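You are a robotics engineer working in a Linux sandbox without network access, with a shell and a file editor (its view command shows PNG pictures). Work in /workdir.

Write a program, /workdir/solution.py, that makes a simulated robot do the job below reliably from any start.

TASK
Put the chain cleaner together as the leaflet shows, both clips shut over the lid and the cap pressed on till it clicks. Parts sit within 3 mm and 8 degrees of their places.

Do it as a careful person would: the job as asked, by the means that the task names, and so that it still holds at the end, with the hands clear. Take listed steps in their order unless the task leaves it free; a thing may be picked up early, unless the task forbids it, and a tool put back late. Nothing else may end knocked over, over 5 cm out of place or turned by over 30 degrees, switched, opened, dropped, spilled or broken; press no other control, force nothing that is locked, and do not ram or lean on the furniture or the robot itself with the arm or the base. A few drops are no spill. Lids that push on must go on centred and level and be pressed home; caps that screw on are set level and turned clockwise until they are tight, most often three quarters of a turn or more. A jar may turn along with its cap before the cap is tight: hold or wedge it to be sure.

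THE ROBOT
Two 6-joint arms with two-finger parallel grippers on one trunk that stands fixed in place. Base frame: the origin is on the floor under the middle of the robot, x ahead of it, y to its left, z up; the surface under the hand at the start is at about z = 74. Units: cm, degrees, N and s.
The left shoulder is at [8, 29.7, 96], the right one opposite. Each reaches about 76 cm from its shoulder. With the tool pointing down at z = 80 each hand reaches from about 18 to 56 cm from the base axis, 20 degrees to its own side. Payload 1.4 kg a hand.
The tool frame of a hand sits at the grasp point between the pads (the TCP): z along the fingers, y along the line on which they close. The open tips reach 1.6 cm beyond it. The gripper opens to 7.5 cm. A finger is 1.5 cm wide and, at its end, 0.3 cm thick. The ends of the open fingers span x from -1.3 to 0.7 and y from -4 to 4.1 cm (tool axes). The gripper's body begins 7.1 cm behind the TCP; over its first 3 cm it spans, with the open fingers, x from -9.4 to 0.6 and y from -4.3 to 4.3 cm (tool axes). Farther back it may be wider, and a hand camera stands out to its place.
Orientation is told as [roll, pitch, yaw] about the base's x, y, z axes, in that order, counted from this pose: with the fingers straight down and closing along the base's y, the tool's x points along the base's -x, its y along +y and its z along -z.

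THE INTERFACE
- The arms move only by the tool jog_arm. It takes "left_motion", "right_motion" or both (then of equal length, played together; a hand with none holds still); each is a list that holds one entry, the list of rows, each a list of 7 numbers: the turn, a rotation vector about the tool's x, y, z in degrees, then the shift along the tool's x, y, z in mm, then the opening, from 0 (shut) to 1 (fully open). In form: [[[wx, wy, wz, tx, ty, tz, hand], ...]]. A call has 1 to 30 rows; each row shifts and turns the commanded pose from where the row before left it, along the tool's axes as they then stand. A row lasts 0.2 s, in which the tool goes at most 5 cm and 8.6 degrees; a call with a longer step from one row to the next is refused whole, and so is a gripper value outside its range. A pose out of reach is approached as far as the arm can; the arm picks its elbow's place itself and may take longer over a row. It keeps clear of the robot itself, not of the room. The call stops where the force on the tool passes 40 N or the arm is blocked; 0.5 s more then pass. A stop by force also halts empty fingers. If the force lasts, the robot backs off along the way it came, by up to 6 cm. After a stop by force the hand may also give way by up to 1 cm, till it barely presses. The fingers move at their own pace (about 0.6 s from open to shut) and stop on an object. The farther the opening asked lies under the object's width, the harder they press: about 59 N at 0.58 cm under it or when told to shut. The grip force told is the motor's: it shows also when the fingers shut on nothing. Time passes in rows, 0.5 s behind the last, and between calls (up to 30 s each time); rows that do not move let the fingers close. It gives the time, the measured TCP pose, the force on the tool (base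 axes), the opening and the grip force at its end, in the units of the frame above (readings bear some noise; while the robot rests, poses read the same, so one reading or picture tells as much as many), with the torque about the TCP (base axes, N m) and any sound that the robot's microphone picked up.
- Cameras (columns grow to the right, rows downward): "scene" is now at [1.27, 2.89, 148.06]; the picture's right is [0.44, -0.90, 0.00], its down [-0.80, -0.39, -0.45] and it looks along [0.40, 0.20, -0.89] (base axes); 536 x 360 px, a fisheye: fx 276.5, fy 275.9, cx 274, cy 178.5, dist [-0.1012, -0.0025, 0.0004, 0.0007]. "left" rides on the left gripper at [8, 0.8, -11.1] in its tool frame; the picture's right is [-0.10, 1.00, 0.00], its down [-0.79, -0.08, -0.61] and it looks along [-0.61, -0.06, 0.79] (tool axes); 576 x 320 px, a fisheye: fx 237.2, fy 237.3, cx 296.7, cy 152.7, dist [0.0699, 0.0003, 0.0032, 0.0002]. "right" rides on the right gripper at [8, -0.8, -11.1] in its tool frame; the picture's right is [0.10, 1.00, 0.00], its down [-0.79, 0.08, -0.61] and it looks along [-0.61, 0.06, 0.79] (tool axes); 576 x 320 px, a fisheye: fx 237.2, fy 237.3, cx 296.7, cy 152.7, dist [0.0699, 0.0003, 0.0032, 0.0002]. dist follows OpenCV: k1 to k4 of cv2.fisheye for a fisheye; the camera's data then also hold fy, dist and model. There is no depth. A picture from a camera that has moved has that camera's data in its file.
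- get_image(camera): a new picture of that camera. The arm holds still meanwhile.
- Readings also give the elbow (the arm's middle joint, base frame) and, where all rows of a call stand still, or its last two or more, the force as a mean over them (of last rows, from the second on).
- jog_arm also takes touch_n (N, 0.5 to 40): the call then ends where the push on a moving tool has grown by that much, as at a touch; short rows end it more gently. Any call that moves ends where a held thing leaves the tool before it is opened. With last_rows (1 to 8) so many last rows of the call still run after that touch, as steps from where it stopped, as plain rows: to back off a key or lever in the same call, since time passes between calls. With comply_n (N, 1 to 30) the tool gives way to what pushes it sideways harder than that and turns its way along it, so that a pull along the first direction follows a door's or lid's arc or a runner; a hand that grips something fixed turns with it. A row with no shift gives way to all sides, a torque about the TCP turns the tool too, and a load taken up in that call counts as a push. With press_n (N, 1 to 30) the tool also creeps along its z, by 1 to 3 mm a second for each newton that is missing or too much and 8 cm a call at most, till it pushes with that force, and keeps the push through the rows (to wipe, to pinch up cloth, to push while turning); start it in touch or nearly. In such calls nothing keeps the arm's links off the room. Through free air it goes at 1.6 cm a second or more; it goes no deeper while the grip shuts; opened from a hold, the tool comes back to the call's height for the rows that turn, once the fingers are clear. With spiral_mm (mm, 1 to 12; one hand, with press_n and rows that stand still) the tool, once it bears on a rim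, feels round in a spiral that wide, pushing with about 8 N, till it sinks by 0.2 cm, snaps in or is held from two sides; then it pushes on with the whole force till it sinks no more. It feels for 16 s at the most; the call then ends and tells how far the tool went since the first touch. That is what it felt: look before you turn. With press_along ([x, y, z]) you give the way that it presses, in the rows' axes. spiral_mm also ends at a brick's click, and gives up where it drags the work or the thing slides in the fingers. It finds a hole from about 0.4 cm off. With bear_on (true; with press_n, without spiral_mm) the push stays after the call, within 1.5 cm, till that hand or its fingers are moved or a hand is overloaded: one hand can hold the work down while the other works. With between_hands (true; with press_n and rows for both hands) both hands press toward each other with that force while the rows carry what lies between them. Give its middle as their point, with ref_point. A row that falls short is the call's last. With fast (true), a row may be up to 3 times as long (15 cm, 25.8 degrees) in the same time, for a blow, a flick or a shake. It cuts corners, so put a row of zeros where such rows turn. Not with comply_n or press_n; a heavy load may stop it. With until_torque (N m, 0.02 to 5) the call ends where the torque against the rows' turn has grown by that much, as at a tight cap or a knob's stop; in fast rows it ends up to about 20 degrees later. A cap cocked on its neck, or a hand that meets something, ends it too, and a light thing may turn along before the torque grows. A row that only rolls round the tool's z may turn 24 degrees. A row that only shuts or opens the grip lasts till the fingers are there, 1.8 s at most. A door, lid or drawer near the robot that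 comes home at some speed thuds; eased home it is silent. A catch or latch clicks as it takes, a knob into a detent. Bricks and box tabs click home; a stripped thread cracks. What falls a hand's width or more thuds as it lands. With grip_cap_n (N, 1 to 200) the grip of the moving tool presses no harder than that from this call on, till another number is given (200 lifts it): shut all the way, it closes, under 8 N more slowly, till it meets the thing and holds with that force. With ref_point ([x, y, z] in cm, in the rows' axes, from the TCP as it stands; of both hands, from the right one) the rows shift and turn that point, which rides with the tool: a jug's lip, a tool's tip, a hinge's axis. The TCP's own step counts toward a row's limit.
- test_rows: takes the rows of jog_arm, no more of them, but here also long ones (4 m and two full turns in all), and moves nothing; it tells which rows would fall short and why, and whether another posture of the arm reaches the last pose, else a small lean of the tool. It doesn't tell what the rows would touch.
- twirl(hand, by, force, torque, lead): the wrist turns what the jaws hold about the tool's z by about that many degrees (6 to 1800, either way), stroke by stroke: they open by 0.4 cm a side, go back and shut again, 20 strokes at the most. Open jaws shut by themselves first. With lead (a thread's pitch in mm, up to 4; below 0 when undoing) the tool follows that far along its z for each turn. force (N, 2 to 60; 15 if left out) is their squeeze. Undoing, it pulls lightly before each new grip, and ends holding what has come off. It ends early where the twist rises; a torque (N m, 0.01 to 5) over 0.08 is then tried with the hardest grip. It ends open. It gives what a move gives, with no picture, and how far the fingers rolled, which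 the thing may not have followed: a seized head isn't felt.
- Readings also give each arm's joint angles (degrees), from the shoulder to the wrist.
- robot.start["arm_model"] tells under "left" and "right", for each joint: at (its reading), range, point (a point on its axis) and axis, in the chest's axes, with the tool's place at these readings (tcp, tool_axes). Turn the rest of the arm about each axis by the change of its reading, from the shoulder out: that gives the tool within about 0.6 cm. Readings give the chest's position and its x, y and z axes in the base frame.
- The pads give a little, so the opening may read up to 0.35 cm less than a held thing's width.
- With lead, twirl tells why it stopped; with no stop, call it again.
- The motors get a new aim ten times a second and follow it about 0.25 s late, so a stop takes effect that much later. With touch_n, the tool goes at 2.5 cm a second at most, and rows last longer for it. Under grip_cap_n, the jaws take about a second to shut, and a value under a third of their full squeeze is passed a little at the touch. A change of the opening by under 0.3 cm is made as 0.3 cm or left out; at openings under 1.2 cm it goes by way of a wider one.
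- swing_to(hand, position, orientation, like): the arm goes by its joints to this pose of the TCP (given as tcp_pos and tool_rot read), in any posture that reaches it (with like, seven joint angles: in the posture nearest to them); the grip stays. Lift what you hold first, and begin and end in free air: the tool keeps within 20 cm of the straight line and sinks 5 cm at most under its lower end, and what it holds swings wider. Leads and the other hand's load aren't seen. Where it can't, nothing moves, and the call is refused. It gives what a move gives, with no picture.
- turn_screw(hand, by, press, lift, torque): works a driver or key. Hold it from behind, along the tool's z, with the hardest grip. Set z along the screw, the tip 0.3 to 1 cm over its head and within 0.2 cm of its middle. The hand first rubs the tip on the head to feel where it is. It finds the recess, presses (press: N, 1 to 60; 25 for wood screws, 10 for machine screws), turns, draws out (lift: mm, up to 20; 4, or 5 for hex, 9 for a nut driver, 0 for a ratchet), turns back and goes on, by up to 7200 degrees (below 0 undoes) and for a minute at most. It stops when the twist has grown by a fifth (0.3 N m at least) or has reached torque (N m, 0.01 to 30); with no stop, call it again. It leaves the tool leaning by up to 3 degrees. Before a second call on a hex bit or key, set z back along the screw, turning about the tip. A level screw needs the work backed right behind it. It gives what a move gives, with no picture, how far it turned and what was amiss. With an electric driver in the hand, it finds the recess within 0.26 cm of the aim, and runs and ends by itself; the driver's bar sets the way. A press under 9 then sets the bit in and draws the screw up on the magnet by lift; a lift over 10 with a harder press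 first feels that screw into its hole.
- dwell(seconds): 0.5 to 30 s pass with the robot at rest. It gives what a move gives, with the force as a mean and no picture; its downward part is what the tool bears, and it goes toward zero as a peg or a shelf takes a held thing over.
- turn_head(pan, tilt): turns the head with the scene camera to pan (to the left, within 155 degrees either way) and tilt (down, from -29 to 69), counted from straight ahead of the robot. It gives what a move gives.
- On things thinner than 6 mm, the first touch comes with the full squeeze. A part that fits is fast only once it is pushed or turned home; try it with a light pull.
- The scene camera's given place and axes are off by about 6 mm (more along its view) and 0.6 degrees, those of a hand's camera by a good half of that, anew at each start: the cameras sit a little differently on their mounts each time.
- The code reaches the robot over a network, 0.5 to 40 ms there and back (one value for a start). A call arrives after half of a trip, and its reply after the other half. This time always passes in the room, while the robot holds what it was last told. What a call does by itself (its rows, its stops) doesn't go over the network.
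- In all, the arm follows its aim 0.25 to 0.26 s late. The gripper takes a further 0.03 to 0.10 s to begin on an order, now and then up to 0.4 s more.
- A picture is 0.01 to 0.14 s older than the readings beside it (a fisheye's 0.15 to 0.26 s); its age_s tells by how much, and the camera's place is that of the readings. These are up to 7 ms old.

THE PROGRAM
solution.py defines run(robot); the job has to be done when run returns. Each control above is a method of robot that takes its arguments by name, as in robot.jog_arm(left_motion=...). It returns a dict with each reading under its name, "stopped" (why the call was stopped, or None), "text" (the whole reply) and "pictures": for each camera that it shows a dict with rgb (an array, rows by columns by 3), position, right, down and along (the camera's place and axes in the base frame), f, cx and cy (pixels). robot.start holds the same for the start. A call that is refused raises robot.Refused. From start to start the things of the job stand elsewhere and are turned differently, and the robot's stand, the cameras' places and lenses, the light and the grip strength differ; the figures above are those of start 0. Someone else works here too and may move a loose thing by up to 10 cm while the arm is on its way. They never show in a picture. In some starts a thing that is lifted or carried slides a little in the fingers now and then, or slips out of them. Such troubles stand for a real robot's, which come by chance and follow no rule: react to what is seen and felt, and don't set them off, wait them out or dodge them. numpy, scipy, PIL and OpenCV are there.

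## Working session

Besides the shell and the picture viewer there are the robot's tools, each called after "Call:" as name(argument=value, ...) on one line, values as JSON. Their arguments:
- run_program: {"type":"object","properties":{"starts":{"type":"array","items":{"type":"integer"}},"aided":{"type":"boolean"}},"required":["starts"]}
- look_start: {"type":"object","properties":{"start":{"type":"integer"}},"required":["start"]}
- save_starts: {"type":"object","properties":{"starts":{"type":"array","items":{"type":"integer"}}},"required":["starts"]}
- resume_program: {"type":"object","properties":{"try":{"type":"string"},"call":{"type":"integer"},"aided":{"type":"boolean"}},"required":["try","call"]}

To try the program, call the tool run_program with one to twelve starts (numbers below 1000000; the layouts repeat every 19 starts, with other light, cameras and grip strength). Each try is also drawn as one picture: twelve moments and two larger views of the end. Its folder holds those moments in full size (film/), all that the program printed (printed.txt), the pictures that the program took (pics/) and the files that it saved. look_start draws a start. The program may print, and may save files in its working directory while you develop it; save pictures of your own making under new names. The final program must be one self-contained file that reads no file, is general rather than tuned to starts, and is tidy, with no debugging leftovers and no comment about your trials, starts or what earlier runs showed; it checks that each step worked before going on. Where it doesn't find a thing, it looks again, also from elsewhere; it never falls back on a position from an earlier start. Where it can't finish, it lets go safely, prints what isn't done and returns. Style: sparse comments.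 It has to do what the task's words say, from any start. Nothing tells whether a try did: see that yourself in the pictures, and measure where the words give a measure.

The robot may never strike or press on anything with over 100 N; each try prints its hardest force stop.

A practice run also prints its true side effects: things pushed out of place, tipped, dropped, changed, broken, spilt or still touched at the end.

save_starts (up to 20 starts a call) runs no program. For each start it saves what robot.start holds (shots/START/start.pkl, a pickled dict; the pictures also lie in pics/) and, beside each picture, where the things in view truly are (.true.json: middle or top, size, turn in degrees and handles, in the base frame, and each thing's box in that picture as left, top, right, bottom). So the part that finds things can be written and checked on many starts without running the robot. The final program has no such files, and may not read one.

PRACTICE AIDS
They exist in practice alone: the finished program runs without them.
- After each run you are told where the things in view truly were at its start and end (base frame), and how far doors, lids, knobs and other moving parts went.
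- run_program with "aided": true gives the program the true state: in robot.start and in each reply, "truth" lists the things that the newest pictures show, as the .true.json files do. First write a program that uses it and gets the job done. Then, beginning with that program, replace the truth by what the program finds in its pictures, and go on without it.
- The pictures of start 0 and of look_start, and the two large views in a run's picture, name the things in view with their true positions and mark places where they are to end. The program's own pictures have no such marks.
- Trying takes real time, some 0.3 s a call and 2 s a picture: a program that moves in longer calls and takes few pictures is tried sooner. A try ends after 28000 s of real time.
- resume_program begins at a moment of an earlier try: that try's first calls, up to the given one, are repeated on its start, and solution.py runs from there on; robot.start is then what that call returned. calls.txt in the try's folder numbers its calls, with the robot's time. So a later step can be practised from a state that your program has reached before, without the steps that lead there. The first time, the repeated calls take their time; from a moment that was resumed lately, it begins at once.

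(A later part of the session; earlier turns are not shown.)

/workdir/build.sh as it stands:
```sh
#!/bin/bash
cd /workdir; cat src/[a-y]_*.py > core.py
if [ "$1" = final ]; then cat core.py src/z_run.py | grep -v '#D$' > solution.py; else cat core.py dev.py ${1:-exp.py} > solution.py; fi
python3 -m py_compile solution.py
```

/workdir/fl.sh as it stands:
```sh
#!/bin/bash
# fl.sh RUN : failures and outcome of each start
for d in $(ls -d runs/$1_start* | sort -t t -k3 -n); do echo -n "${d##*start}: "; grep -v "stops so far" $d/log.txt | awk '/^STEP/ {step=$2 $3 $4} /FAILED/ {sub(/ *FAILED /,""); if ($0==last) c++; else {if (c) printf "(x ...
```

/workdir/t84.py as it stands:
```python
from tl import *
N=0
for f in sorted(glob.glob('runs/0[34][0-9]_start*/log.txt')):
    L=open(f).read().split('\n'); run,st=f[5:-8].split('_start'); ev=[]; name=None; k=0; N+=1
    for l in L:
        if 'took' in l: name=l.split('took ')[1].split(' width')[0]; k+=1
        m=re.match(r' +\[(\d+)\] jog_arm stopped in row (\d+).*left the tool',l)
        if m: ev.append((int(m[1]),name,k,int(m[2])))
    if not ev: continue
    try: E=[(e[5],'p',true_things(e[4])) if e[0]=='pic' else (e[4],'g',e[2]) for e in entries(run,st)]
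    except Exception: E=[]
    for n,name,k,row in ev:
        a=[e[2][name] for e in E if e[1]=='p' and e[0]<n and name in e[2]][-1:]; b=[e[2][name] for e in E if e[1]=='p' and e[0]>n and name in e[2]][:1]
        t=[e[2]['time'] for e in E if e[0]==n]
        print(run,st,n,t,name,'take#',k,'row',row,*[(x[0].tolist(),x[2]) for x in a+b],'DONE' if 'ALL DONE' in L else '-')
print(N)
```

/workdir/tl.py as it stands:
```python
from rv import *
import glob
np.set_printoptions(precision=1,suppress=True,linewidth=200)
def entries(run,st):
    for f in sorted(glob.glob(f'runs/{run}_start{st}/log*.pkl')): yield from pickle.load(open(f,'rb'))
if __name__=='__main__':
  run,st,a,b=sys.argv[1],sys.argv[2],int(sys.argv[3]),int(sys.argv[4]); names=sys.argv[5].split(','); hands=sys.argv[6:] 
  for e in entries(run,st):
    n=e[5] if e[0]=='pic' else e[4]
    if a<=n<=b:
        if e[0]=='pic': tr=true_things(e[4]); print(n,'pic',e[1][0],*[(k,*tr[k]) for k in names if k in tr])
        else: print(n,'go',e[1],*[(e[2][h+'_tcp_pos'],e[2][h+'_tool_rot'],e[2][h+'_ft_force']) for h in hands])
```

Call:
run_program(starts=[104,112,113,114,115,116,117,118,119,120,121,122], aided=true)

```text
start 104: the program ran to its end; ended at 1232 s after 674 calls; force stops 0; side effects: none; picture: runs/049_start104/film.png
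truly, at the start (base frame, cm): blue cleaner tub middle [49.6, 12.7, 76.4], turned 2.0 degrees; round magnet middle [57.0, -6.3, 75.1], turned -21.0 degrees; yellow sponge middle [39.0, 22.1, 76.7], turned -114.0 degrees; brush wheel middle [69.7, 25.5, 75.6], turned -2.0 degrees; paddle wheel middle [49.0, -9.7, 75.6], turned 146.0 degrees; brush wheel middle [65.7, 12.4, 75.6], turned 68.0 degrees; clear cleaner lid middle [68.9, -2.9, 75.8], turned -94.0 degrees; black handle middle [49.6, 29.9, 75.1], turned -98.0 degrees; orange filler cap middle [60.7, -18.0, 74.6], turned -96.0 degrees; twenty-one tooth sprocket middle [33.9, -24.6, 77.7], turned -107.0 degrees; sixteen tooth sprocket middle [45.1, -24.4, 77.7], turned -119.0 degrees; nineteen tooth sprocket middle [33.5, -36.0, 77.7], turned -104.0 degrees; fifteen tooth sprocket middle [44.1, -34.4, 77.7], turned -83.0 degrees; thirteen tooth sprocket middle [54.5, -25.2, 77.7], turned -112.0 degrees; front orange clip middle [50.5, 9.8, 77.6], turned to 80.0 degrees (shut 0.0, open 80.0); sprocket board middle [43.7, -35.0, 76.0], turned -90.0 degrees
truly, at the end (base frame, cm): blue cleaner tub middle [36.2, 13.3, 76.4], turned -28.0 degrees; round magnet middle [40.0, 8.8, 75.5], turned -78.0 degrees; yellow sponge middle [42.0, 11.6, 77.1], turned 152.0 degrees; brush wheel middle [39.1, 13.0, 78.1], turned -28.0 degrees; paddle wheel middle [35.7, 14.8, 78.1], turned 151.0 degrees; brush wheel middle [32.3, 16.6, 78.1], turned 152.0 degrees; clear cleaner lid middle [36.7, 14.3, 80.0], turned -28.0 degrees; black handle middle [29.8, 10.4, 75.3], turned -28.0 degrees; orange filler cap middle [36.7, 14.3, 81.8], turned -37.0 degrees; seventeen tooth sprocket middle [33.3, -46.2, 77.7], turned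 -68.0 degrees; nineteen tooth sprocket middle [33.5, -36.0, 77.7], turned -104.0 degrees; blue spacer middle [32.3, -55.7, 77.1], turned -90.0 degrees; blue spacer middle [38.7, -55.7, 77.1], turned -90.0 degrees; fourteen tooth sprocket middle [43.5, -44.6, 77.7], turned -74.0 degrees; twenty-one tooth sprocket middle [33.9, -24.6, 77.7], turned -107.0 degrees; fifteen tooth sprocket middle [44.1, -34.4, 77.7], turned -83.0 degrees
truly, parts that move: front orange clip turns from 0 (shut) to 80 (open) degrees: 80 at the start, -0 to 81 on the way, 0.1 at the end; back orange clip turns from 0 (shut) to 80 (open) degrees: 80 at the start, -0 to 80.9 on the way, 0 at the end

start 112: the program ran to its end; ended at 999 s after 576 calls; force stops 0; side effects: none; picture: runs/049_start112/film.png
truly, at the start (base frame, cm): blue cleaner tub middle [41.2, 14.0, 76.4], turned 7.0 degrees; round magnet middle [49.7, 2.4, 75.1], turned 75.0 degrees; yellow sponge middle [56.7, -11.2, 76.7], turned 18.0 degrees; brush wheel middle [40.9, 25.7, 75.6], turned 146.0 degrees; paddle wheel middle [52.0, 22.2, 75.6], turned -4.0 degrees; brush wheel middle [48.5, 36.3, 75.6], turned -94.0 degrees; clear cleaner lid middle [33.2, 1.4, 75.8], turned 12.0 degrees; black handle middle [27.3, 34.5, 75.1], turned 19.0 degrees; orange filler cap middle [57.8, 16.2, 74.6], turned -121.0 degrees; twenty-one tooth sprocket middle [23.9, -14.6, 77.7], turned -107.0 degrees; back orange clip middle [41.5, 19.2, 77.6], turned to 80.0 degrees (shut 0.0, open 80.0); sixteen tooth sprocket middle [35.1, -14.4, 77.7], turned -119.0 degrees; front orange clip middle [42.4, 11.3, 77.6], turned to 80.0 degrees (shut 0.0, open 80.0); thirteen tooth sprocket middle [44.5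, -15.2, 77.7], turned -112.0 degrees; fifteen tooth sprocket middle [34.1, -24.4, 77.7], turned -83.0 degrees; nineteen tooth sprocket middle [23.5, -26.0, 77.7], turned -104.0 degrees
truly, at the end (base frame, cm): blue cleaner tub middle [36.0, 17.7, 76.4], turned -20.0 degrees; round magnet middle [40.5, 13.8, 75.5], turned -92.0 degrees; yellow sponge middle [42.1, 16.6, 77.1], turned 160.0 degrees; brush wheel middle [39.1, 17.8, 78.1], turned 160.0 degrees; paddle wheel middle [35.4, 19.1, 78.1], turned -20.0 degrees; brush wheel middle [31.7, 20.5, 78.1], turned 160.0 degrees; clear cleaner lid middle [36.4, 18.7, 80.0], turned -20.0 degrees; black handle middle [30.1, 13.9, 75.3], turned -20.0 degrees; orange filler cap middle [36.4, 18.7, 81.8], turned -134.0 degrees; blue spacer middle [22.3, -45.7, 77.1], turned -90.0 degrees; seventeen tooth sprocket middle [23.3, -36.2, 77.7], turned -68.0 degrees; blue spacer middle [28.7, -45.7, 77.1], turned -90.0 degrees; blue spacer middle [35.1, -45.7, 77.1], turned -90.0 degrees; spacer board middle [28.7, -52.0, 75.7], turned -90.0 degrees; fourteen tooth sprocket middle [33.5, -34.6, 77.7], turned -74.0 degrees; nineteen tooth sprocket middle [23.5, -26.0, 77.7], turned -104.0 degrees
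truly, parts that move: back orange clip turns from 0 (shut) to 80 (open) degrees: 80 at the start, -0 to 80.6 on the way, 0 at the end; front orange clip turns from 0 (shut) to 80 (open) degrees: 80 at the start, -0 to 80.8 on the way, 0 at the end

start 113: the program ran to its end; ended at 1067 s after 596 calls; force stops 0; side effects: none; picture: runs/049_start113/film.png
truly, at the start (base frame, cm): blue cleaner tub middle [43.2, 18.4, 76.4], turned -160.0 degrees; round magnet middle [48.6, 4.7, 75.1], turned -113.0 degrees; yellow sponge middle [65.0, 24.3, 76.7], turned 115.0 degrees; brush wheel middle [61.1, 42.9, 75.6], turned 20.0 degrees; paddle wheel middle [59.2, 26.8, 75.6], turned 13.0 degrees; brush wheel middle [36.4, 43.0, 75.6], turned -60.0 degrees; clear cleaner lid middle [60.3, 1.8, 75.8], turned -72.0 degrees; black handle middle [51.0, 31.9, 75.1], turned -64.0 degrees; orange filler cap middle [55.2, 19.7, 74.6], turned -163.0 degrees; twenty-one tooth sprocket middle [28.9, -9.6, 77.7], turned -107.0 degrees; sixteen tooth sprocket middle [40.1, -9.4, 77.7], turned -119.0 degrees; nineteen tooth sprocket middle [28.5, -21.0, 77.7], turned -104.0 degrees; fifteen tooth sprocket middle [39.1, -19.4, 77.7], turned -83.0 degrees; front orange clip middle [41.4, 20.9, 77.6], turned to 80.0 degrees (shut 0.0, open 80.0); sprocket board middle [38.7, -20.0, 76.0], turned -90.0 degrees; back orange clip middle [44.1, 13.4, 77.6], turned to 80.0 degrees (shut 0.0, open 80.0)
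truly, at the end (base frame, cm): blue cleaner tub middle [34.4, 18.4, 76.4], turned -22.0 degrees; round magnet middle [38.7, 14.4, 75.5], turned 72.0 degrees; yellow sponge middle [40.4, 17.1, 77.1], turned -21.0 degrees; brush wheel middle [30.2, 21.2, 78.1], turned -22.0 degrees; paddle wheel middle [33.7, 19.8, 78.1], turned -22.0 degrees; brush wheel middle [37.4, 18.3, 78.1], turned -22.0 degrees; clear cleaner lid middle [34.8, 19.4, 80.0], turned -21.0 degrees; black handle middle [28.4, 14.7, 75.3], turned -22.0 degrees; orange filler cap middle [34.8, 19.4, 81.8], turned 101.0 degrees; blue spacer middle [27.3, -40.7, 77.1], turned -90.0 degrees; blue spacer middle [33.7, -40.7, 77.1], turned -90.0 degrees; seventeen tooth sprocket middle [28.3, -31.2, 77.7], turned -68.0 degrees; spacer board middle [33.7, -47.0, 75.7], turned -90.0 degrees; blue spacer middle [40.1, -40.7, 77.1], turned -90.0 degrees; fourteen tooth sprocket middle [38.5, -29.6, 77.7], turned -74.0 degrees; nineteen tooth sprocket middle [28.5, -21.0, 77.7], turned -104.0 degrees
truly, parts that move: front orange clip turns from 0 (shut) to 80 (open) degrees: 80 at the start, -0 to 80.9 on the way, 0 at the end; back orange clip turns from 0 (shut) to 80 (open) degrees: 80 at the start, -0 to 80.9 on the way, 0 at the end

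start 114: the program ran to its end; ended at 947 s after 538 calls; force stops 0; side effects: none; picture: runs/049_start114/film.png
truly, at the start (base frame, cm): blue cleaner tub middle [35.6, 14.5, 76.4], turned 1.0 degrees; round magnet middle [36.9, -6.6, 75.1], turned 162.0 degrees; yellow sponge middle [43.8, 22.3, 76.7], turned 58.0 degrees; brush wheel middle [55.5, 6.9, 75.6], turned 132.0 degrees; paddle wheel middle [41.3, 5.8, 75.6], turned -117.0 degrees; brush wheel middle [50.1, 13.8, 75.6], turned -174.0 degrees; clear cleaner lid middle [47.4, -9.5, 75.8], turned -118.0 degrees; black handle middle [34.4, 28.0, 75.1], turned 6.0 degrees; orange filler cap middle [35.3, 8.2, 74.6], turned -102.0 degrees; back orange clip middle [36.4, 19.6, 77.6], turned to 80.0 degrees (shut 0.0, open 80.0); front orange clip middle [36.5, 11.6, 77.6], turned to 80.0 degrees (shut 0.0, open 80.0); twenty-one tooth sprocket middle [23.9, -24.6, 77.7], turned -107.0 degrees; sixteen tooth sprocket middle [35.1, -24.4, 77.7], turned -119.0 degrees; thirteen tooth sprocket middle [44.5, -25.2, 77.7], turned -112.0 degrees; fifteen tooth sprocket middle [34.1, -34.4, 77.7], turned -83.0 degrees; nineteen tooth sprocket middle [23.5, -36.0, 77.7], turned -104.0 degrees
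truly, at the end (base frame, cm): blue cleaner tub middle [35.6, 18.7, 76.4], turned -21.0 degrees; round magnet middle [40.0, 14.7, 75.5], turned 20.0 degrees; yellow sponge middle [41.8, 17.5, 77.1], turned -21.0 degrees; brush wheel middle [38.6, 18.7, 78.1], turned 159.0 degrees; paddle wheel middle [35.0, 20.1, 78.1], turned -21.0 degrees; brush wheel middle [31.4, 21.5, 78.1], turned 159.0 degrees; clear cleaner lid middle [36.0, 19.7, 80.0], turned 159.0 degrees; black handle middle [29.7, 15.0, 75.3], turned -21.0 degrees; orange filler cap middle [36.0, 19.7, 81.8], turned -81.0 degrees; seventeen tooth sprocket middle [23.3, -46.2, 77.7], turned -68.0 degrees; nineteen tooth sprocket middle [23.5, -36.0, 77.7], turned -104.0 degrees; blue spacer middle [22.3, -55.7, 77.1], turned -90.0 degrees; fourteen tooth sprocket middle [33.5, -44.6, 77.7], turned -74.0 degrees; blue spacer middle [28.7, -55.7, 77.1], turned -90.0 degrees; fifteen tooth sprocket middle [34.1, -34.4, 77.7], turned -83.0 degrees; blue spacer middle [35.1, -55.7, 77.1], turned -90.0 degrees
truly, parts that move: back orange clip turns from 0 (shut) to 80 (open) degrees: 80 at the start, -0 to 80.6 on the way, 0 at the end; front orange clip turns from 0 (shut) to 80 (open) degrees: 80 at the start, -0 to 80.7 on the way, 0 at the end

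start 115: the program ran to its end; ended at 761 s after 469 calls; force stops 0; side effects: cc lid is still touched; picture: runs/049_start115/film.png
truly, at the start (base frame, cm): blue cleaner tub middle [41.3, 4.5, 76.4], turned -72.0 degrees; round magnet middle [47.4, 11.3, 75.1], turned -45.0 degrees; yellow sponge middle [76.6, 20.2, 76.7], turned 49.0 degrees; brush wheel middle [38.9, 41.4, 75.6], turned 32.0 degrees; paddle wheel middle [47.9, 18.5, 75.6], turned 114.0 degrees; brush wheel middle [40.5, 27.7, 75.6], turned -17.0 degrees; clear cleaner lid middle [60.0, 9.4, 75.8], turned -47.0 degrees; black handle middle [22.6, 26.9, 75.1], turned 180.0 degrees; orange filler cap middle [46.8, -8.4, 74.6], turned -160.0 degrees; front orange clip middle [38.8, 2.8, 77.6], turned to 80.0 degrees (shut 0.0, open 80.0); back orange clip middle [46.4, 5.2, 77.6], turned to 80.0 degrees (shut 0.0, open 80.0); scrap tray middle [25.7, 41.0, 75.1], turned -45.0 degrees; new seal middle [17.1, 44.7, 74.5], turned -45.0 degrees; twenty-one tooth sprocket middle [55.5, -21.7, 77.7], turned -62.0 degrees; leaflet middle [61.1, 41.4, 87.3], turned -42.0 degrees; worn seal middle [22.8, 50.3, 74.5], turned -45.0 degrees
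truly, at the end (base frame, cm): blue cleaner tub middle [34.9, 18.4, 76.4], turned -22.0 degrees; round magnet middle [39.2, 14.5, 75.5], turned 159.0 degrees; yellow sponge middle [41.1, 17.3, 77.1], turned -22.0 degrees; brush wheel middle [30.7, 21.3, 78.1], turned -22.0 degrees; paddle wheel middle [34.2, 19.9, 78.1], turned 159.0 degrees; brush wheel middle [38.0, 18.4, 78.1], turned -22.0 degrees; clear cleaner lid middle [39.9, 5.5, 78.8], turned -4.0 degrees; black handle middle [28.9, 14.8, 75.3], turned -21.0 degrees; orange filler cap middle [46.8, -8.4, 74.6], turned -160.0 degrees; front orange clip middle [34.6, 15.5, 77.6], turned to 80.4 degrees (shut 0.0, open 80.0); back orange clip middle [37.6, 22.9, 77.6], turned to 80.5 degrees (shut 0.0, open 80.0); sixteen tooth sprocket middle [63.3, -13.6, 77.7], turned -74.0 degrees; twenty-one tooth sprocket middle [55.5, -21.7, 77.7], turned -62.0 degrees; thirteen tooth sprocket middle [70.5, -7.6, 77.7], turned -67.0 degrees; scrap tray middle [25.7, 41.0, 75.1], turned -45.0 degrees; fifteen tooth sprocket middle [69.7, -21.4, 77.7], turned -38.0 degrees
truly, parts that move: front orange clip turns from 0 (shut) to 80 (open) degrees: 80 at the start, 80 to 80.4 on the way, 80.4 at the end; back orange clip turns from 0 (shut) to 80 (open) degrees: 80 at the start, 80 to 80.5 on the way, 80.5 at the end

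start 116: the program ran to its end; ended at 1102 s after 663 calls; force stops 0; side effects: none; picture: runs/049_start116/film.png
truly, at the start (base frame, cm): blue cleaner tub middle [47.9, 12.6, 76.4], turned -102.0 degrees; round magnet middle [46.9, -7.2, 75.1], turned -11.0 degrees; yellow sponge middle [51.0, -11.8, 76.7], turned 169.0 degrees; brush wheel middle [46.9, 25.2, 75.6], turned -42.0 degrees; paddle wheel middle [64.4, 31.5, 75.6], turned 179.0 degrees; brush wheel middle [58.2, 14.2, 75.6], turned 90.0 degrees; clear cleaner lid middle [57.3, -7.0, 75.8], turned -89.0 degrees; black handle middle [60.3, 5.4, 75.1], turned 98.0 degrees; orange filler cap middle [63.6, 0.5, 74.6], turned -71.0 degrees; twenty-one tooth sprocket middle [28.9, -19.6, 77.7], turned -107.0 degrees; sixteen tooth sprocket middle [40.1, -19.4, 77.7], turned -119.0 degrees; nineteen tooth sprocket middle [28.5, -31.0, 77.7], turned -104.0 degrees; new seal middle [48.7, 54.5, 74.5], turned -90.0 degrees; fifteen tooth sprocket middle [39.1, -29.4, 77.7], turned -83.0 degrees; thirteen tooth sprocket middle [49.5, -20.2, 77.7], turned -112.0 degrees; front orange clip middle [44.9, 12.4, 77.6], turned to 80.0 degrees (shut 0.0, open 80.0)
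truly, at the end (base frame, cm): blue cleaner tub middle [33.3, 17.9, 76.4], turned -20.0 degrees; round magnet middle [37.8, 13.9, 75.5], turned -152.0 degrees; yellow sponge middle [39.5, 16.7, 77.1], turned -21.0 degrees; brush wheel middle [29.0, 20.7, 78.1], turned -20.0 degrees; paddle wheel middle [32.7, 19.3, 78.1], turned 160.0 degrees; brush wheel middle [36.3, 17.9, 78.1], turned -20.0 degrees; clear cleaner lid middle [33.8, 18.9, 80.0], turned -20.0 degrees; black handle middle [27.5, 14.1, 75.3], turned -20.0 degrees; orange filler cap middle [33.8, 18.9, 81.8], turned -1.0 degrees; seventeen tooth sprocket middle [28.3, -41.2, 77.7], turned -68.0 degrees; blue spacer middle [27.3, -50.7, 77.1], turned -90.0 degrees; nineteen tooth sprocket middle [28.5, -31.0, 77.7], turned -104.0 degrees; blue spacer middle [33.7, -50.7, 77.1], turned -90.0 degrees; fourteen tooth sprocket middle [38.5, -39.6, 77.7], turned -74.0 degrees; blue spacer middle [40.1, -50.7, 77.1], turned -90.0 degrees; spacer board middle [33.7, -57.0, 75.7], turned -90.0 degrees
truly, parts that move: front orange clip turns from 0 (shut) to 80 (open) degrees: 80 at the start, -0 to 80.7 on the way, 0 at the end; back orange clip turns from 0 (shut) to 80 (open) degrees: 80 at the start, -0 to 80.6 on the way, 0 at the end

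start 117: the program ran to its end; ended at 1006 s after 562 calls; force stops 0; side effects: none; picture: runs/049_start117/film.png
truly, at the start (base frame, cm): blue cleaner tub middle [37.5, 17.3, 76.4], turned -92.0 degrees; round magnet middle [65.5, -9.4, 75.1], turned 43.0 degrees; yellow sponge middle [56.6, 7.1, 76.7], turned -147.0 degrees; brush wheel middle [53.7, 14.4, 75.6], turned -8.0 degrees; paddle wheel middle [63.5, 23.5, 75.6], turned -155.0 degrees; brush wheel middle [45.9, 9.5, 75.6], turned 25.0 degrees; clear cleaner lid middle [57.0, -5.8, 75.8], turned -109.0 degrees; black handle middle [54.7, 27.0, 75.1], turned -160.0 degrees; orange filler cap middle [28.0, 2.1, 74.6], turned -135.0 degrees; twenty-one tooth sprocket middle [28.9, -19.6, 77.7], turned -107.0 degrees; sixteen tooth sprocket middle [40.1, -19.4, 77.7], turned -119.0 degrees; front orange clip middle [34.6, 16.5, 77.6], turned to 80.0 degrees (shut 0.0, open 80.0); thirteen tooth sprocket middle [49.5, -20.2, 77.7], turned -112.0 degrees; back orange clip middle [42.6, 16.2, 77.6], turned to 80.0 degrees (shut 0.0, open 80.0); fifteen tooth sprocket middle [39.1, -29.4, 77.7], turned -83.0 degrees; nineteen tooth sprocket middle [28.5, -31.0, 77.7], turned -104.0 degrees
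truly, at the end (base frame, cm): blue cleaner tub middle [35.0, 18.9, 76.4], turned -21.0 degrees; round magnet middle [39.4, 14.9, 75.5], turned -16.0 degrees; yellow sponge middle [41.2, 17.8, 77.1], turned 159.0 degrees; brush wheel middle [30.8, 21.7, 78.1], turned -21.0 degrees; paddle wheel middle [34.4, 20.3, 78.1], turned 159.0 degrees; brush wheel middle [38.0, 19.0, 78.1], turned -21.0 degrees; clear cleaner lid middle [35.4, 19.9, 80.0], turned -21.0 degrees; black handle middle [29.1, 15.1, 75.3], turned -21.0 degrees; orange filler cap middle [35.4, 19.9, 81.8], turned -112.0 degrees; seventeen tooth sprocket middle [28.3, -41.2, 77.7], turned -68.0 degrees; blue spacer middle [27.3, -50.7, 77.1], turned -90.0 degrees; blue spacer middle [33.7, -50.7, 77.1], turned -90.0 degrees; nineteen tooth sprocket middle [28.5, -31.0, 77.7], turned -104.0 degrees; fourteen tooth sprocket middle [38.5, -39.6, 77.7], turned -74.0 degrees; blue spacer middle [40.1, -50.7, 77.1], turned -90.0 degrees; spacer board middle [33.7, -57.0, 75.7], turned -90.0 degrees
truly, parts that move: front orange clip turns from 0 (shut) to 80 (open) degrees: 80 at the start, -0 to 80.8 on the way, 0 at the end; back orange clip turns from 0 (shut) to 80 (open) degrees: 80 at the start, -0 to 80.7 on the way, 0 at the end

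start 118: the program ran to its end; ended at 778 s after 450 calls; force stops 0; side effects: cc lid is still touched; picture: runs/049_start118/film.png
truly, at the start (base frame, cm): blue cleaner tub middle [55.2, 32.0, 76.4], turned -112.0 degrees; round magnet middle [43.4, 17.2, 75.1], turned -96.0 degrees; yellow sponge middle [38.6, 14.2, 76.7], turned 91.0 degrees; brush wheel middle [71.9, 46.9, 75.6], turned 99.0 degrees; paddle wheel middle [51.4, 11.8, 75.6], turned -33.0 degrees; brush wheel middle [37.2, 39.5, 75.6], turned 131.0 degrees; clear cleaner lid middle [60.8, 10.0, 75.8], turned 80.0 degrees; black handle middle [41.0, 32.0, 75.1], turned 94.0 degrees; orange filler cap middle [62.7, -5.1, 74.6], turned 130.0 degrees; twenty-one tooth sprocket middle [28.9, -9.6, 77.7], turned -107.0 degrees; sixteen tooth sprocket middle [40.1, -9.4, 77.7], turned -119.0 degrees; front orange clip middle [52.2, 32.2, 77.6], turned to 80.0 degrees (shut 0.0, open 80.0); nineteen tooth sprocket middle [28.5, -21.0, 77.7], turned -104.0 degrees; fifteen tooth sprocket middle [39.1, -19.4, 77.7], turned -83.0 degrees; thirteen tooth sprocket middle [49.5, -10.2, 77.7], turned -112.0 degrees; sprocket board middle [38.7, -20.0, 76.0], turned -90.0 degrees
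truly, at the end (base frame, cm): blue cleaner tub middle [36.9, 10.3, 76.4], turned -32.0 degrees; round magnet middle [40.4, 5.6, 75.5], turned 128.0 degrees; yellow sponge middle [42.8, 8.1, 77.1], turned 148.0 degrees; brush wheel middle [39.8, 9.8, 78.1], turned -32.0 degrees; paddle wheel middle [36.5, 11.8, 78.1], turned -32.0 degrees; brush wheel middle [33.2, 13.9, 78.1], turned 148.0 degrees; clear cleaner lid middle [42.0, 40.7, 78.8], turned 150.0 degrees; black handle middle [30.3, 7.8, 75.3], turned -32.0 degrees; orange filler cap middle [62.7, -5.1, 74.6], turned 130.0 degrees; scrap tray middle [52.2, 55.8, 75.1], turned -90.0 degrees; new seal middle [48.7, 64.5, 74.5], turned -90.0 degrees; blue spacer middle [27.3, -40.7, 77.1], turned -90.0 degrees; back orange clip middle [40.3, 14.2, 77.6], turned to 80.4 degrees (shut 0.0, open 80.0); seventeen tooth sprocket middle [28.3, -31.2, 77.7], turned -68.0 degrees; blue spacer middle [33.7, -40.7, 77.1], turned -90.0 degrees; worn seal middle [56.7, 64.5, 74.5], turned -90.0 degrees
truly, parts that move: front orange clip turns from 0 (shut) to 80 (open) degrees: 80 at the start, 80 to 80.4 on the way, 80.4 at the end; back orange clip turns from 0 (shut) to 80 (open) degrees: 80 at the start, 80 to 80.4 on the way, 80.4 at the end

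start 119: the program ran to its end; ended at 1114 s after 615 calls; force stops 0; side effects: none; picture: runs/049_start119/film.png
truly, at the start (base frame, cm): blue cleaner tub middle [53.1, 7.5, 76.4], turned 166.0 degrees; round magnet middle [58.9, -11.3, 75.1], turned -148.0 degrees; yellow sponge middle [55.9, -2.5, 76.7], turned 148.0 degrees; brush wheel middle [45.5, -2.9, 75.6], turned -119.0 degrees; paddle wheel middle [39.8, 3.9, 75.6], turned -178.0 degrees; brush wheel middle [39.0, 20.8, 75.6], turned 177.0 degrees; clear cleaner lid middle [31.1, -9.4, 75.8], turned 53.0 degrees; black handle middle [48.8, 22.4, 75.1], turned -30.0 degrees; orange filler cap middle [40.9, 12.6, 74.6], turned -45.0 degrees; sixteen tooth sprocket middle [35.1, -24.4, 77.7], turned -119.0 degrees; twenty-one tooth sprocket middle [23.9, -24.6, 77.7], turned -107.0 degrees; thirteen tooth sprocket middle [44.5, -25.2, 77.7], turned -112.0 degrees; back orange clip middle [51.0, 2.7, 77.6], turned to 80.0 degrees (shut 0.0, open 80.0); fifteen tooth sprocket middle [34.1, -34.4, 77.7], turned -83.0 degrees; sprocket board middle [33.7, -35.0, 76.0], turned -90.0 degrees; nineteen tooth sprocket middle [23.5, -36.0, 77.7], turned -104.0 degrees
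truly, at the end (base frame, cm): blue cleaner tub middle [36.1, 25.0, 76.4], turned -9.0 degrees; round magnet middle [41.1, 22.0, 75.5], turned -158.0 degrees; yellow sponge middle [42.4, 25.1, 77.1], turned 170.0 degrees; brush wheel middle [31.4, 26.8, 78.1], turned 171.0 degrees; paddle wheel middle [35.2, 26.2, 78.1], turned 171.0 degrees; brush wheel middle [39.1, 25.6, 78.1], turned 171.0 degrees; clear cleaner lid middle [36.2, 26.1, 80.0], turned 170.0 degrees; black handle middle [31.0, 20.1, 75.3], turned -9.0 degrees; orange filler cap middle [36.2, 26.1, 81.8], turned -25.0 degrees; seventeen tooth sprocket middle [23.3, -46.2, 77.7], turned -68.0 degrees; nineteen tooth sprocket middle [23.5, -36.0, 77.7], turned -104.0 degrees; blue spacer middle [22.3, -55.7, 77.1], turned -90.0 degrees; fourteen tooth sprocket middle [33.5, -44.6, 77.7], turned -74.0 degrees; blue spacer middle [28.7, -55.7, 77.1], turned -90.0 degrees; fifteen tooth sprocket middle [34.1, -34.4, 77.7], turned -83.0 degrees; blue spacer middle [35.1, -55.7, 77.1], turned -90.0 degrees
truly, parts that move: back orange clip turns from 0 (shut) to 80 (open) degrees: 80 at the start, -0 to 81.1 on the way, 0 at the end; front orange clip turns from 0 (shut) to 80 (open) degrees: 80 at the start, -0 to 81.1 on the way, 0 at the end

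start 120: the program ran to its end; ended at 697 s after 402 calls; force stops 0; side effects: cc lid is still touched; picture: runs/049_start120/film.png
truly, at the start (base frame, cm): blue cleaner tub middle [34.2, 16.2, 76.4], turned 18.0 degrees; round magnet middle [28.5, 5.0, 75.1], turned 82.0 degrees; yellow sponge middle [55.9, 1.6, 76.7], turned 162.0 degrees; brush wheel middle [58.7, 18.0, 75.6], turned -52.0 degrees; paddle wheel middle [45.2, 2.3, 75.6], turned -16.0 degrees; brush wheel middle [36.4, 30.8, 75.6], turned -4.0 degrees; clear cleaner lid middle [53.8, -7.3, 75.8], turned 0.0 degrees; black handle middle [45.6, 23.3, 75.1], turned -3.0 degrees; orange filler cap middle [36.4, 7.6, 74.6], turned -137.0 degrees; back orange clip middle [33.5, 21.3, 77.6], turned to 80.0 degrees (shut 0.0, open 80.0); front orange clip middle [35.9, 13.7, 77.6], turned to 80.0 degrees (shut 0.0, open 80.0); twenty-one tooth sprocket middle [23.9, -24.6, 77.7], turned -107.0 degrees; sixteen tooth sprocket middle [35.1, -24.4, 77.7], turned -119.0 degrees; thirteen tooth sprocket middle [44.5, -25.2, 77.7], turned -112.0 degrees; fifteen tooth sprocket middle [34.1, -34.4, 77.7], turned -83.0 degrees; nineteen tooth sprocket middle [23.5, -36.0, 77.7], turned -104.0 degrees
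truly, at the end (base frame, cm): blue cleaner tub middle [34.8, 18.9, 76.4], turned -19.0 degrees; round magnet middle [39.3, 15.1, 75.5], turned 1.0 degrees; yellow sponge middle [40.9, 18.1, 77.1], turned 161.0 degrees; brush wheel middle [37.8, 19.1, 78.1], turned -19.0 degrees; paddle wheel middle [34.1, 20.4, 78.1], turned -19.0 degrees; brush wheel middle [30.4, 21.7, 78.1], turned -19.0 degrees; clear cleaner lid middle [31.5, -0.9, 78.7], turned 1.0 degrees; black handle middle [28.9, 15.1, 75.3], turned -19.0 degrees; orange filler cap middle [36.4, 7.6, 74.6], turned -137.0 degrees; front orange clip middle [34.6, 15.9, 77.6], turned to 80.3 degrees (shut 0.0, open 80.0); sixteen tooth sprocket middle [35.1, -24.4, 77.7], turned -119.0 degrees; twenty-one tooth sprocket middle [23.9, -24.6, 77.7], turned -107.0 degrees; seventeen tooth sprocket middle [23.3, -46.2, 77.7], turned -68.0 degrees; back orange clip middle [37.3, 23.5, 77.6], turned to 80.3 degrees (shut 0.0, open 80.0); nineteen tooth sprocket middle [23.5, -36.0, 77.7], turned -104.0 degrees; blue spacer middle [22.3, -55.7, 77.1], turned -90.0 degrees
truly, parts that move: back orange clip turns from 0 (shut) to 80 (open) degrees: 80 at the start, 80 to 80.3 on the way, 80.3 at the end; front orange clip turns from 0 (shut) to 80 (open) degrees: 80 at the start, 80 to 80.3 on the way, 80.3 at the end

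start 121: the program ran to its end; ended at 1048 s after 600 calls; force stops 0; side effects: none; picture: runs/049_start121/film.png
truly, at the start (base frame, cm): blue cleaner tub middle [45.2, 4.7, 76.4], turned 102.0 degrees; round magnet middle [39.9, 15.4, 75.1], turned -165.0 degrees; yellow sponge middle [41.0, -8.0, 76.7], turned 75.0 degrees; brush wheel middle [26.4, 12.1, 75.6], turned -150.0 degrees; paddle wheel middle [37.5, 42.9, 75.6], turned 81.0 degrees; brush wheel middle [34.9, 20.1, 75.6], turned -96.0 degrees; clear cleaner lid middle [59.2, 10.5, 75.8], turned -21.0 degrees; black handle middle [43.4, 26.1, 75.1], turned 96.0 degrees; orange filler cap middle [67.7, 3.4, 74.6], turned -136.0 degrees; back orange clip middle [40.0, 4.5, 77.6], turned to 80.0 degrees (shut 0.0, open 80.0); front orange clip middle [47.8, 6.1, 77.6], turned to 80.0 degrees (shut 0.0, open 80.0); scrap tray middle [25.7, 41.0, 75.1], turned -45.0 degrees; new seal middle [17.1, 44.7, 74.5], turned -45.0 degrees; twenty-one tooth sprocket middle [55.5, -21.7, 77.7], turned -62.0 degrees; worn seal middle [22.8, 50.4, 74.5], turned -45.0 degrees; leaflet middle [68.3, 32.2, 87.3], turned -37.0 degrees
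truly, at the end (base frame, cm): blue cleaner tub middle [34.3, 5.0, 76.4], turned -40.0 degrees; round magnet middle [37.1, -0.2, 75.5], turned 95.0 degrees; yellow sponge middle [39.6, 2.0, 77.1], turned -40.0 degrees; brush wheel middle [31.1, 9.0, 78.1], turned 140.0 degrees; paddle wheel middle [34.1, 6.5, 78.1], turned -40.0 degrees; brush wheel middle [37.1, 4.0, 78.1], turned -40.0 degrees; clear cleaner lid middle [35.0, 5.8, 80.0], turned -39.0 degrees; black handle middle [27.4, 3.4, 75.3], turned -40.0 degrees; orange filler cap middle [35.0, 5.8, 81.8], turned 166.0 degrees; worn seal middle [22.8, 50.4, 74.5], turned -45.0 degrees; scrap tray middle [25.7, 41.0, 75.1], turned -45.0 degrees; leaflet middle [29.7, 72.9, 87.3], turned -45.0 degrees
truly, parts that move: back orange clip turns from 0 (shut) to 80 (open) degrees: 80 at the start, -0 to 80.7 on the way, 0 at the end; front orange clip turns from 0 (shut) to 80 (open) degrees: 80 at the start, -0 to 80.8 on the way, 0 at the end

start 122: the program ran to its end; ended at 962 s after 541 calls; force stops 0; side effects: none; picture: runs/049_start122/film.png
truly, at the start (base frame, cm): blue cleaner tub middle [43.7, 22.6, 76.4], turned 37.0 degrees; round magnet middle [48.9, 37.8, 75.1], turned 29.0 degrees; yellow sponge middle [31.4, 20.9, 76.7], turned -167.0 degrees; brush wheel middle [36.6, 42.3, 75.6], turned -109.0 degrees; paddle wheel middle [60.0, 34.0, 75.6], turned 136.0 degrees; brush wheel middle [61.9, 23.0, 75.6], turned 24.0 degrees; clear cleaner lid middle [54.5, 5.5, 75.8], turned 83.0 degrees; black handle middle [58.2, 16.9, 75.1], turned -93.0 degrees; orange filler cap middle [63.6, 8.7, 74.6], turned -144.0 degrees; twenty-one tooth sprocket middle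 [28.9, -9.6, 77.7], turned -107.0 degrees; sixteen tooth sprocket middle [40.1, -9.4, 77.7], turned -119.0 degrees; back orange clip middle [41.3, 27.2, 77.6], turned to 80.0 degrees (shut 0.0, open 80.0); nineteen tooth sprocket middle [28.5, -21.0, 77.7], turned -104.0 degrees; front orange clip middle [46.1, 20.8, 77.6], turned to 80.0 degrees (shut 0.0, open 80.0); fifteen tooth sprocket middle [39.1, -19.4, 77.7], turned -83.0 degrees; thirteen tooth sprocket middle [49.5, -10.2, 77.7], turned -112.0 degrees
truly, at the end (base frame, cm): blue cleaner tub middle [36.3, 9.4, 76.4], turned -34.0 degrees; round magnet middle [39.7, 4.5, 75.5], turned -50.0 degrees; yellow sponge middle [42.1, 6.9, 77.1], turned 146.0 degrees; brush wheel middle [32.8, 13.1, 78.1], turned 146.0 degrees; paddle wheel middle [36.0, 10.9, 78.1], turned 146.0 degrees; brush wheel middle [39.3, 8.8, 78.1], turned -34.0 degrees; clear cleaner lid middle [37.0, 10.4, 80.0], turned 146.0 degrees; black handle middle [29.7, 7.2, 75.3], turned -34.0 degrees; orange filler cap middle [37.0, 10.4, 81.8], turned -148.0 degrees; blue spacer middle [27.3, -40.7, 77.1], turned -90.0 degrees; blue spacer middle [33.7, -40.7, 77.1], turned -90.0 degrees; seventeen tooth sprocket middle [28.3, -31.2, 77.7], turned -68.0 degrees; spacer board middle [33.7, -47.0, 75.7], turned -90.0 degrees; blue spacer middle [40.1, -40.7, 77.1], turned -90.0 degrees; fourteen tooth sprocket middle [38.5, -29.6, 77.7], turned -74.0 degrees; nineteen tooth sprocket middle [28.5, -21.0, 77.7], turned -104.0 degrees
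truly, parts that move: back orange clip turns from 0 (shut) to 80 (open) degrees: 80 at the start, -0 to 80.7 on the way, 0 at the end; front orange clip turns from 0 (shut) to 80 (open) degrees: 80 at the start, -0 to 80.8 on the way, 0 at the end
```

```bash
cd /workdir && ./fl.sh 049; tail -22 runs/049_start115/log.txt | cut -c1-170
```

```text
104:  | ALL DONE | cpu 205 wall 1591 calls 674
112:  | ALL DONE | cpu 161 wall 1349 calls 576
113:  | ALL DONE | cpu 186 wall 1452 calls 596
114:  | ALL DONE | cpu 167 wall 1332 calls 538
115: ; tub has moved; left arm stopped: stopped in row 8 (left hand): held thing left tool; commanded pose is now measured one | _pickle.PicklingError: Can't pickle <class '<run_path>.Pictu | cpu 155 wall 1080 calls 461
116:  | ALL DONE | cpu 206 wall 1510 calls 663
117:  | ALL DONE | cpu 163 wall 1368 calls 562
118: ; left arm stopped: stopped in row 7 (left hand): held thing left tool; commanded pose is now measured one | _pickle.PicklingError: Can't pickle <class '<run_path>.Pictu | cpu 155 wall 1086 calls 442
119: ; brush 1 is not where it was | ALL DONE | cpu 179 wall 1483 calls 615
120: ; right arm stopped: stopped in row 12 (right hand): held thing left tool; commanded pose is now measured one | _pickle.PicklingError: Can't pickle <class '<run_path>.Pictu | cpu 146 wall 1019 calls 394
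121:  | ALL DONE | cpu 169 wall 1412 calls 600
122:  | ALL DONE | cpu 183 wall 1370 calls 541
                        ~~~~~~~~~~~~^^
  File "solution.py", line 2380, in assemble
    self.attempt(*step)
    ~~~~~~~~~~~~^^^^^^^
  File "solution.py", line 2359, in attempt
    return step(*arguments)
  File "solution.py", line 2270, in fit
    self.insert(name)
    ~~~~~~~~~~~^^^^^^
  File "solution.py", line 2199, in insert
    checkpoint(self, "insert")  #D
    ~~~~~~~~~~^^^^^^^^^^^^^^^^
  File "solution.py", line 2455, in checkpoint
    CHECK[spy.n] = _pk.dumps(dict(world=_plain(job.world, ('arms', 'things', 'slot', 'found', 'latest')), things={n: _plain(t, ('solids',)) for n, t in job.things.items()
                   ~~~~~~~~~^^^^^^^^^^^^^^^^^^^^^^^^^^^^^^^^^^^^^^^^^^^^^^^^^^^^^^^^^^^^^^^^^^^^^^^^^^^^^^^^^^^^^^^^^^^^^^^^^^^^^^^^^^^^^^^^^^^^^^^^^^^^^^^^^^^^^^^^^^^^^^
        arms={h: _plain(a, ()) | {'kin': vars(a.kin)} for h, a in job.rig.arms.items()}, finder=_plain(job.finder, ('world',)),
        ^^^^^^^^^^^^^^^^^^^^^^^^^^^^^^^^^^^^^^^^^^^^^^^^^^^^^^^^^^^^^^^^^^^^^^^^^^^^^^^^^^^^^^^^^^^^^^^^^^^^^^^^^^^^^^^^^^^^^^^
        job=_plain(job, ('rig', 'world', 'things', 'finder', 'planner', 'picture')), still=job.rig.still))
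        ^^^^^^^^^^^^^^^^^^^^^^^^^^^^^^^^^^^^^^^^^^^^^^^^^^^^^^^^^^^^^^^^^^^^^^^^^^^^^^^^^^^^^^^^^^^^^^^^^^
_pickle.PicklingError: Can't pickle <class '<run_path>.Picture'>: import of module '<run_path>' failed

cpu 155 wall 1080 calls 461
```

```bash
cd /workdir && export OMP_NUM_THREADS=1 OPENBLAS_NUM_THREADS=1; sed -i "s/finder=_plain(job.finder, ('world',))/finder=_plain(job.finder, ('world', 'views'))/" dev.py && ./build.sh; sed -i "s/runs\/0\[34\]\[0-9\]_start/runs\/'+sys.argv[1]+'_start/" t84.py; python3 t84.py 049; for s in 115 118 120; do grep -A40 "left the tool" runs/049_start$s/log.txt | grep -v checkpoint | sed -n 3,14p | cut -c1-110; done; for r in 045 046 049; do echo -n "$r hops: "; cat runs/${r}_start*/log.txt | grep -c " HOP "; cat runs/${r}_start*/log.txt | grep " HOP " | sed 's/brush /brush/' | awk '{s+=$4} END {print s/NR}'; done; grep -h "set down" runs/049_start*/log.txt | awk '{print $5}' | sort | uniq -c; grep -h "  route" runs/049_start*/log.txt | awk '{print $3}' | sort -n | head -8 | tr '\n' ' '; grep -h "  route" runs/04[69]_start*/log.txt -c | tr '\n' ' '
```

```text
049 115 446 [737.3] lid take# 11 row 8 ([36.2, 0.8, 78.7], 0) ([39.9, 5.5, 75.8], 0) -
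049 118 397 [693.8] lid take# 10 row 7 ([61.1, 9.8, 75.9], 0) ([60.9, 9.8, 75.8], 0) -
049 120 358 [634.7] lid take# 10 row 12 ([53.6, -7.6, 78.9], 1) ([44.5, -7.7, 75.8], 0) -
12
    LOST lid
STEP fit ('lid',) 1
      [450] l cap 0.90 err [ 2.4 -2.8  0.5] 0.0
      identify lid [39.8  5.6] -7 0.92 1.81 
      [452] l lid 0.73 tub 0.81 err [ 1.5 -0.2  0.5] 0.4
      [454] l lid 0.72 tub 0.77 err [ 1.6 -0.4  0.5] 0.5
      [456] l lid 0.67 tub 0.78 err [ 1.9 -0.3  0.5] 0.5
    took lid width 4.37 18.2
      [459] l lid 0.67 err [ 1.6  0.2 -0.8] -0.2
      [461] l lid 0.74 err [ 1.3 -0.6 -0.6] -0.3
Traceback (most recent call last):
  File "solution.py", line 2487, in run
    LOST lid
STEP fit ('lid',) 1
      [403] l cap 0.96 err [1.2 4.9 0.5] 0.0
      identify lid [60.8 10.4] 80 0.82 1.84 
  move lid left 2.0 [41.5 41. ] -30
      [405] l lid 0.98 err [0.8 4.5 0.5] 0.7
      [407] l lid 0.99 err [0.7 4.7 0.5] 0.8
      [410] l lid 0.97 err [-0.1  4.3  0.5] 1.1
    took lid width 1.24 18.3
      MOVED lid 0.72 0.9
      [418] l lid 0.94 err [-0.8  4.6  0.7] 0.3
      [420] l lid 0.95 err [0.  5.2 0.1] 0.3
    LOST lid
STEP fit ('lid',) 1
      [364] r tub 0.87 cap 0.96 err [ 2.1 -4.3 -0.1] -0.7
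      identify lid [43.8 -8.5] 25 0.92 1.93 
  move lid right 0.0 [31.5 -1.5] 0
      [366] r lid 0.78 err [-0.4 -6.5  0.5] -0.5
      [368] r lid 0.78 err [-0.2 -7.   0.5] -0.5
      [370] r lid 0.80 err [-0.2 -7.1  0.5] -0.5
    took lid width 4.36 21.0
      [372] r lid 0.85 err [-0.7 -5.6 -0.8] -0.5
      [374] r lid 0.85 err [-0.6 -6.4 -0.4] -0.5
      [376] r lid 0.82 err [-0.8 -6.2 -1.7] -0.7
045 hops: 96
0.90625
046 hops: 130
1.43846
049 hops: 96
0.75
     55 0.12
      1 0.8
-50 -50 -50 -50 -50 -50 -50 -50 1 2 2 2 12 0 0 2 1 1 0 1 1 1 0 1 6 11 0 1 0 1 0 0 
```

```bash
cd /workdir && grep -B2 -A1 "  route" runs/049_start116/log.txt | grep -v "checkpoint\|identify" | cut -c1-210 | head -40
```

```text
      [43] l tub 0.63 err [16.6  6.1 -0. ] -0.1
  move magnet right 0.2 [29.  1.] 120
      route left -50 16 46.9
      [57] r magnet 0.70 sponge 0.64 lid 0.92 err [ 7.5 -0.7 -0. ] 0.0
--
  move sponge right 0.2 [31.5  3.5] 120
      route left -50 30 5.4
      [130] r sponge 0.88 lid 0.98 err [ 2.5 -3.1  0. ] -1.2
--
      [207] l brush 1 0.50 tub 0.57 rel.err [-0.3  0.4  0.7] 0.2 true [ 3.2  0.7 39. ] y0 t0
      view (np.float64(5.159697758124044), array([ 60.8,  22. , 127.3, -30.4,  67.1,   1. ]), array([ 22.3,  68.3,  17. ,  -7.3,  12. , -14.9]))
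      route right -0.6 31 2.4
      [219] l brush 1 0.50 tub 0.56 rel.err [-0.4  0.2  0.8] 0.2 true [ 3.2  0.7 39. ] y0 t0
--
STEP fit ('paddle',) 0
      route right -0.7 41 2.3
      [248] l paddle 0.73 err [15.2 -4.9  0.5] -3.7
--
      [260] l paddle 0.69 tub 0.62 rel.err [-0.2 -0.6 -0.2] 1.1 true [ 2.5  0.8 38. ] y-1 t40
      view (np.float64(4.831303878408065), array([ 60.4,  24.6, 123. , -23.3,  69.9, -20.1]), array([ 20.8,  71.5,  17. ,  11.2,  12.6, -13.7]))
      route right -0.2 46 2.8
      [272] l paddle 0.71 tub 0.60 rel.err [-0.1 -0.5 -0.3] 1.1 true [ 2.5  0.8 38. ] y-1 t40
--
  move brush 2 left 1.5 [41.5 38.5] 60
      route right -0.2 45 2.8
      [301] l brush 2 0.77 handle 0.77 err [10.4 -3.1  0.5] -1.3
--
  move lid right 1.1 [34.  1.] 0
      route left -50 33 5.1
      [430] r lid 0.57 cap 0.92 err [ 4.8 -4.   0.5] -0.8
--
    pitch {0: 0.5, 0.2: 0.3, 0.4: 0.09999999999999998, 0.6: -0.09999999999999998}
      route left -0.4 13 46.1
      [519] l lid 0.89 tub 0.96 rel.err [ 0.8 -1.   0.4] 0.4 true [-0.   0.7 -1. ] y0 t0
--
    pitch {0: 0.5, 0.2: 0.3, 0.4: 0.09999999999999998, 0.6: -0.09999999999999998}
      route left -0.2 15 29.8
      [539] l lid 0.98 tub 0.86 rel.err [ 0.3  0.  -0.5] -0.7 true [ 0.2 -0.2 -0. ] y1 t0
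--
  move cap right 1.0 [31.5  3.5] 60
```

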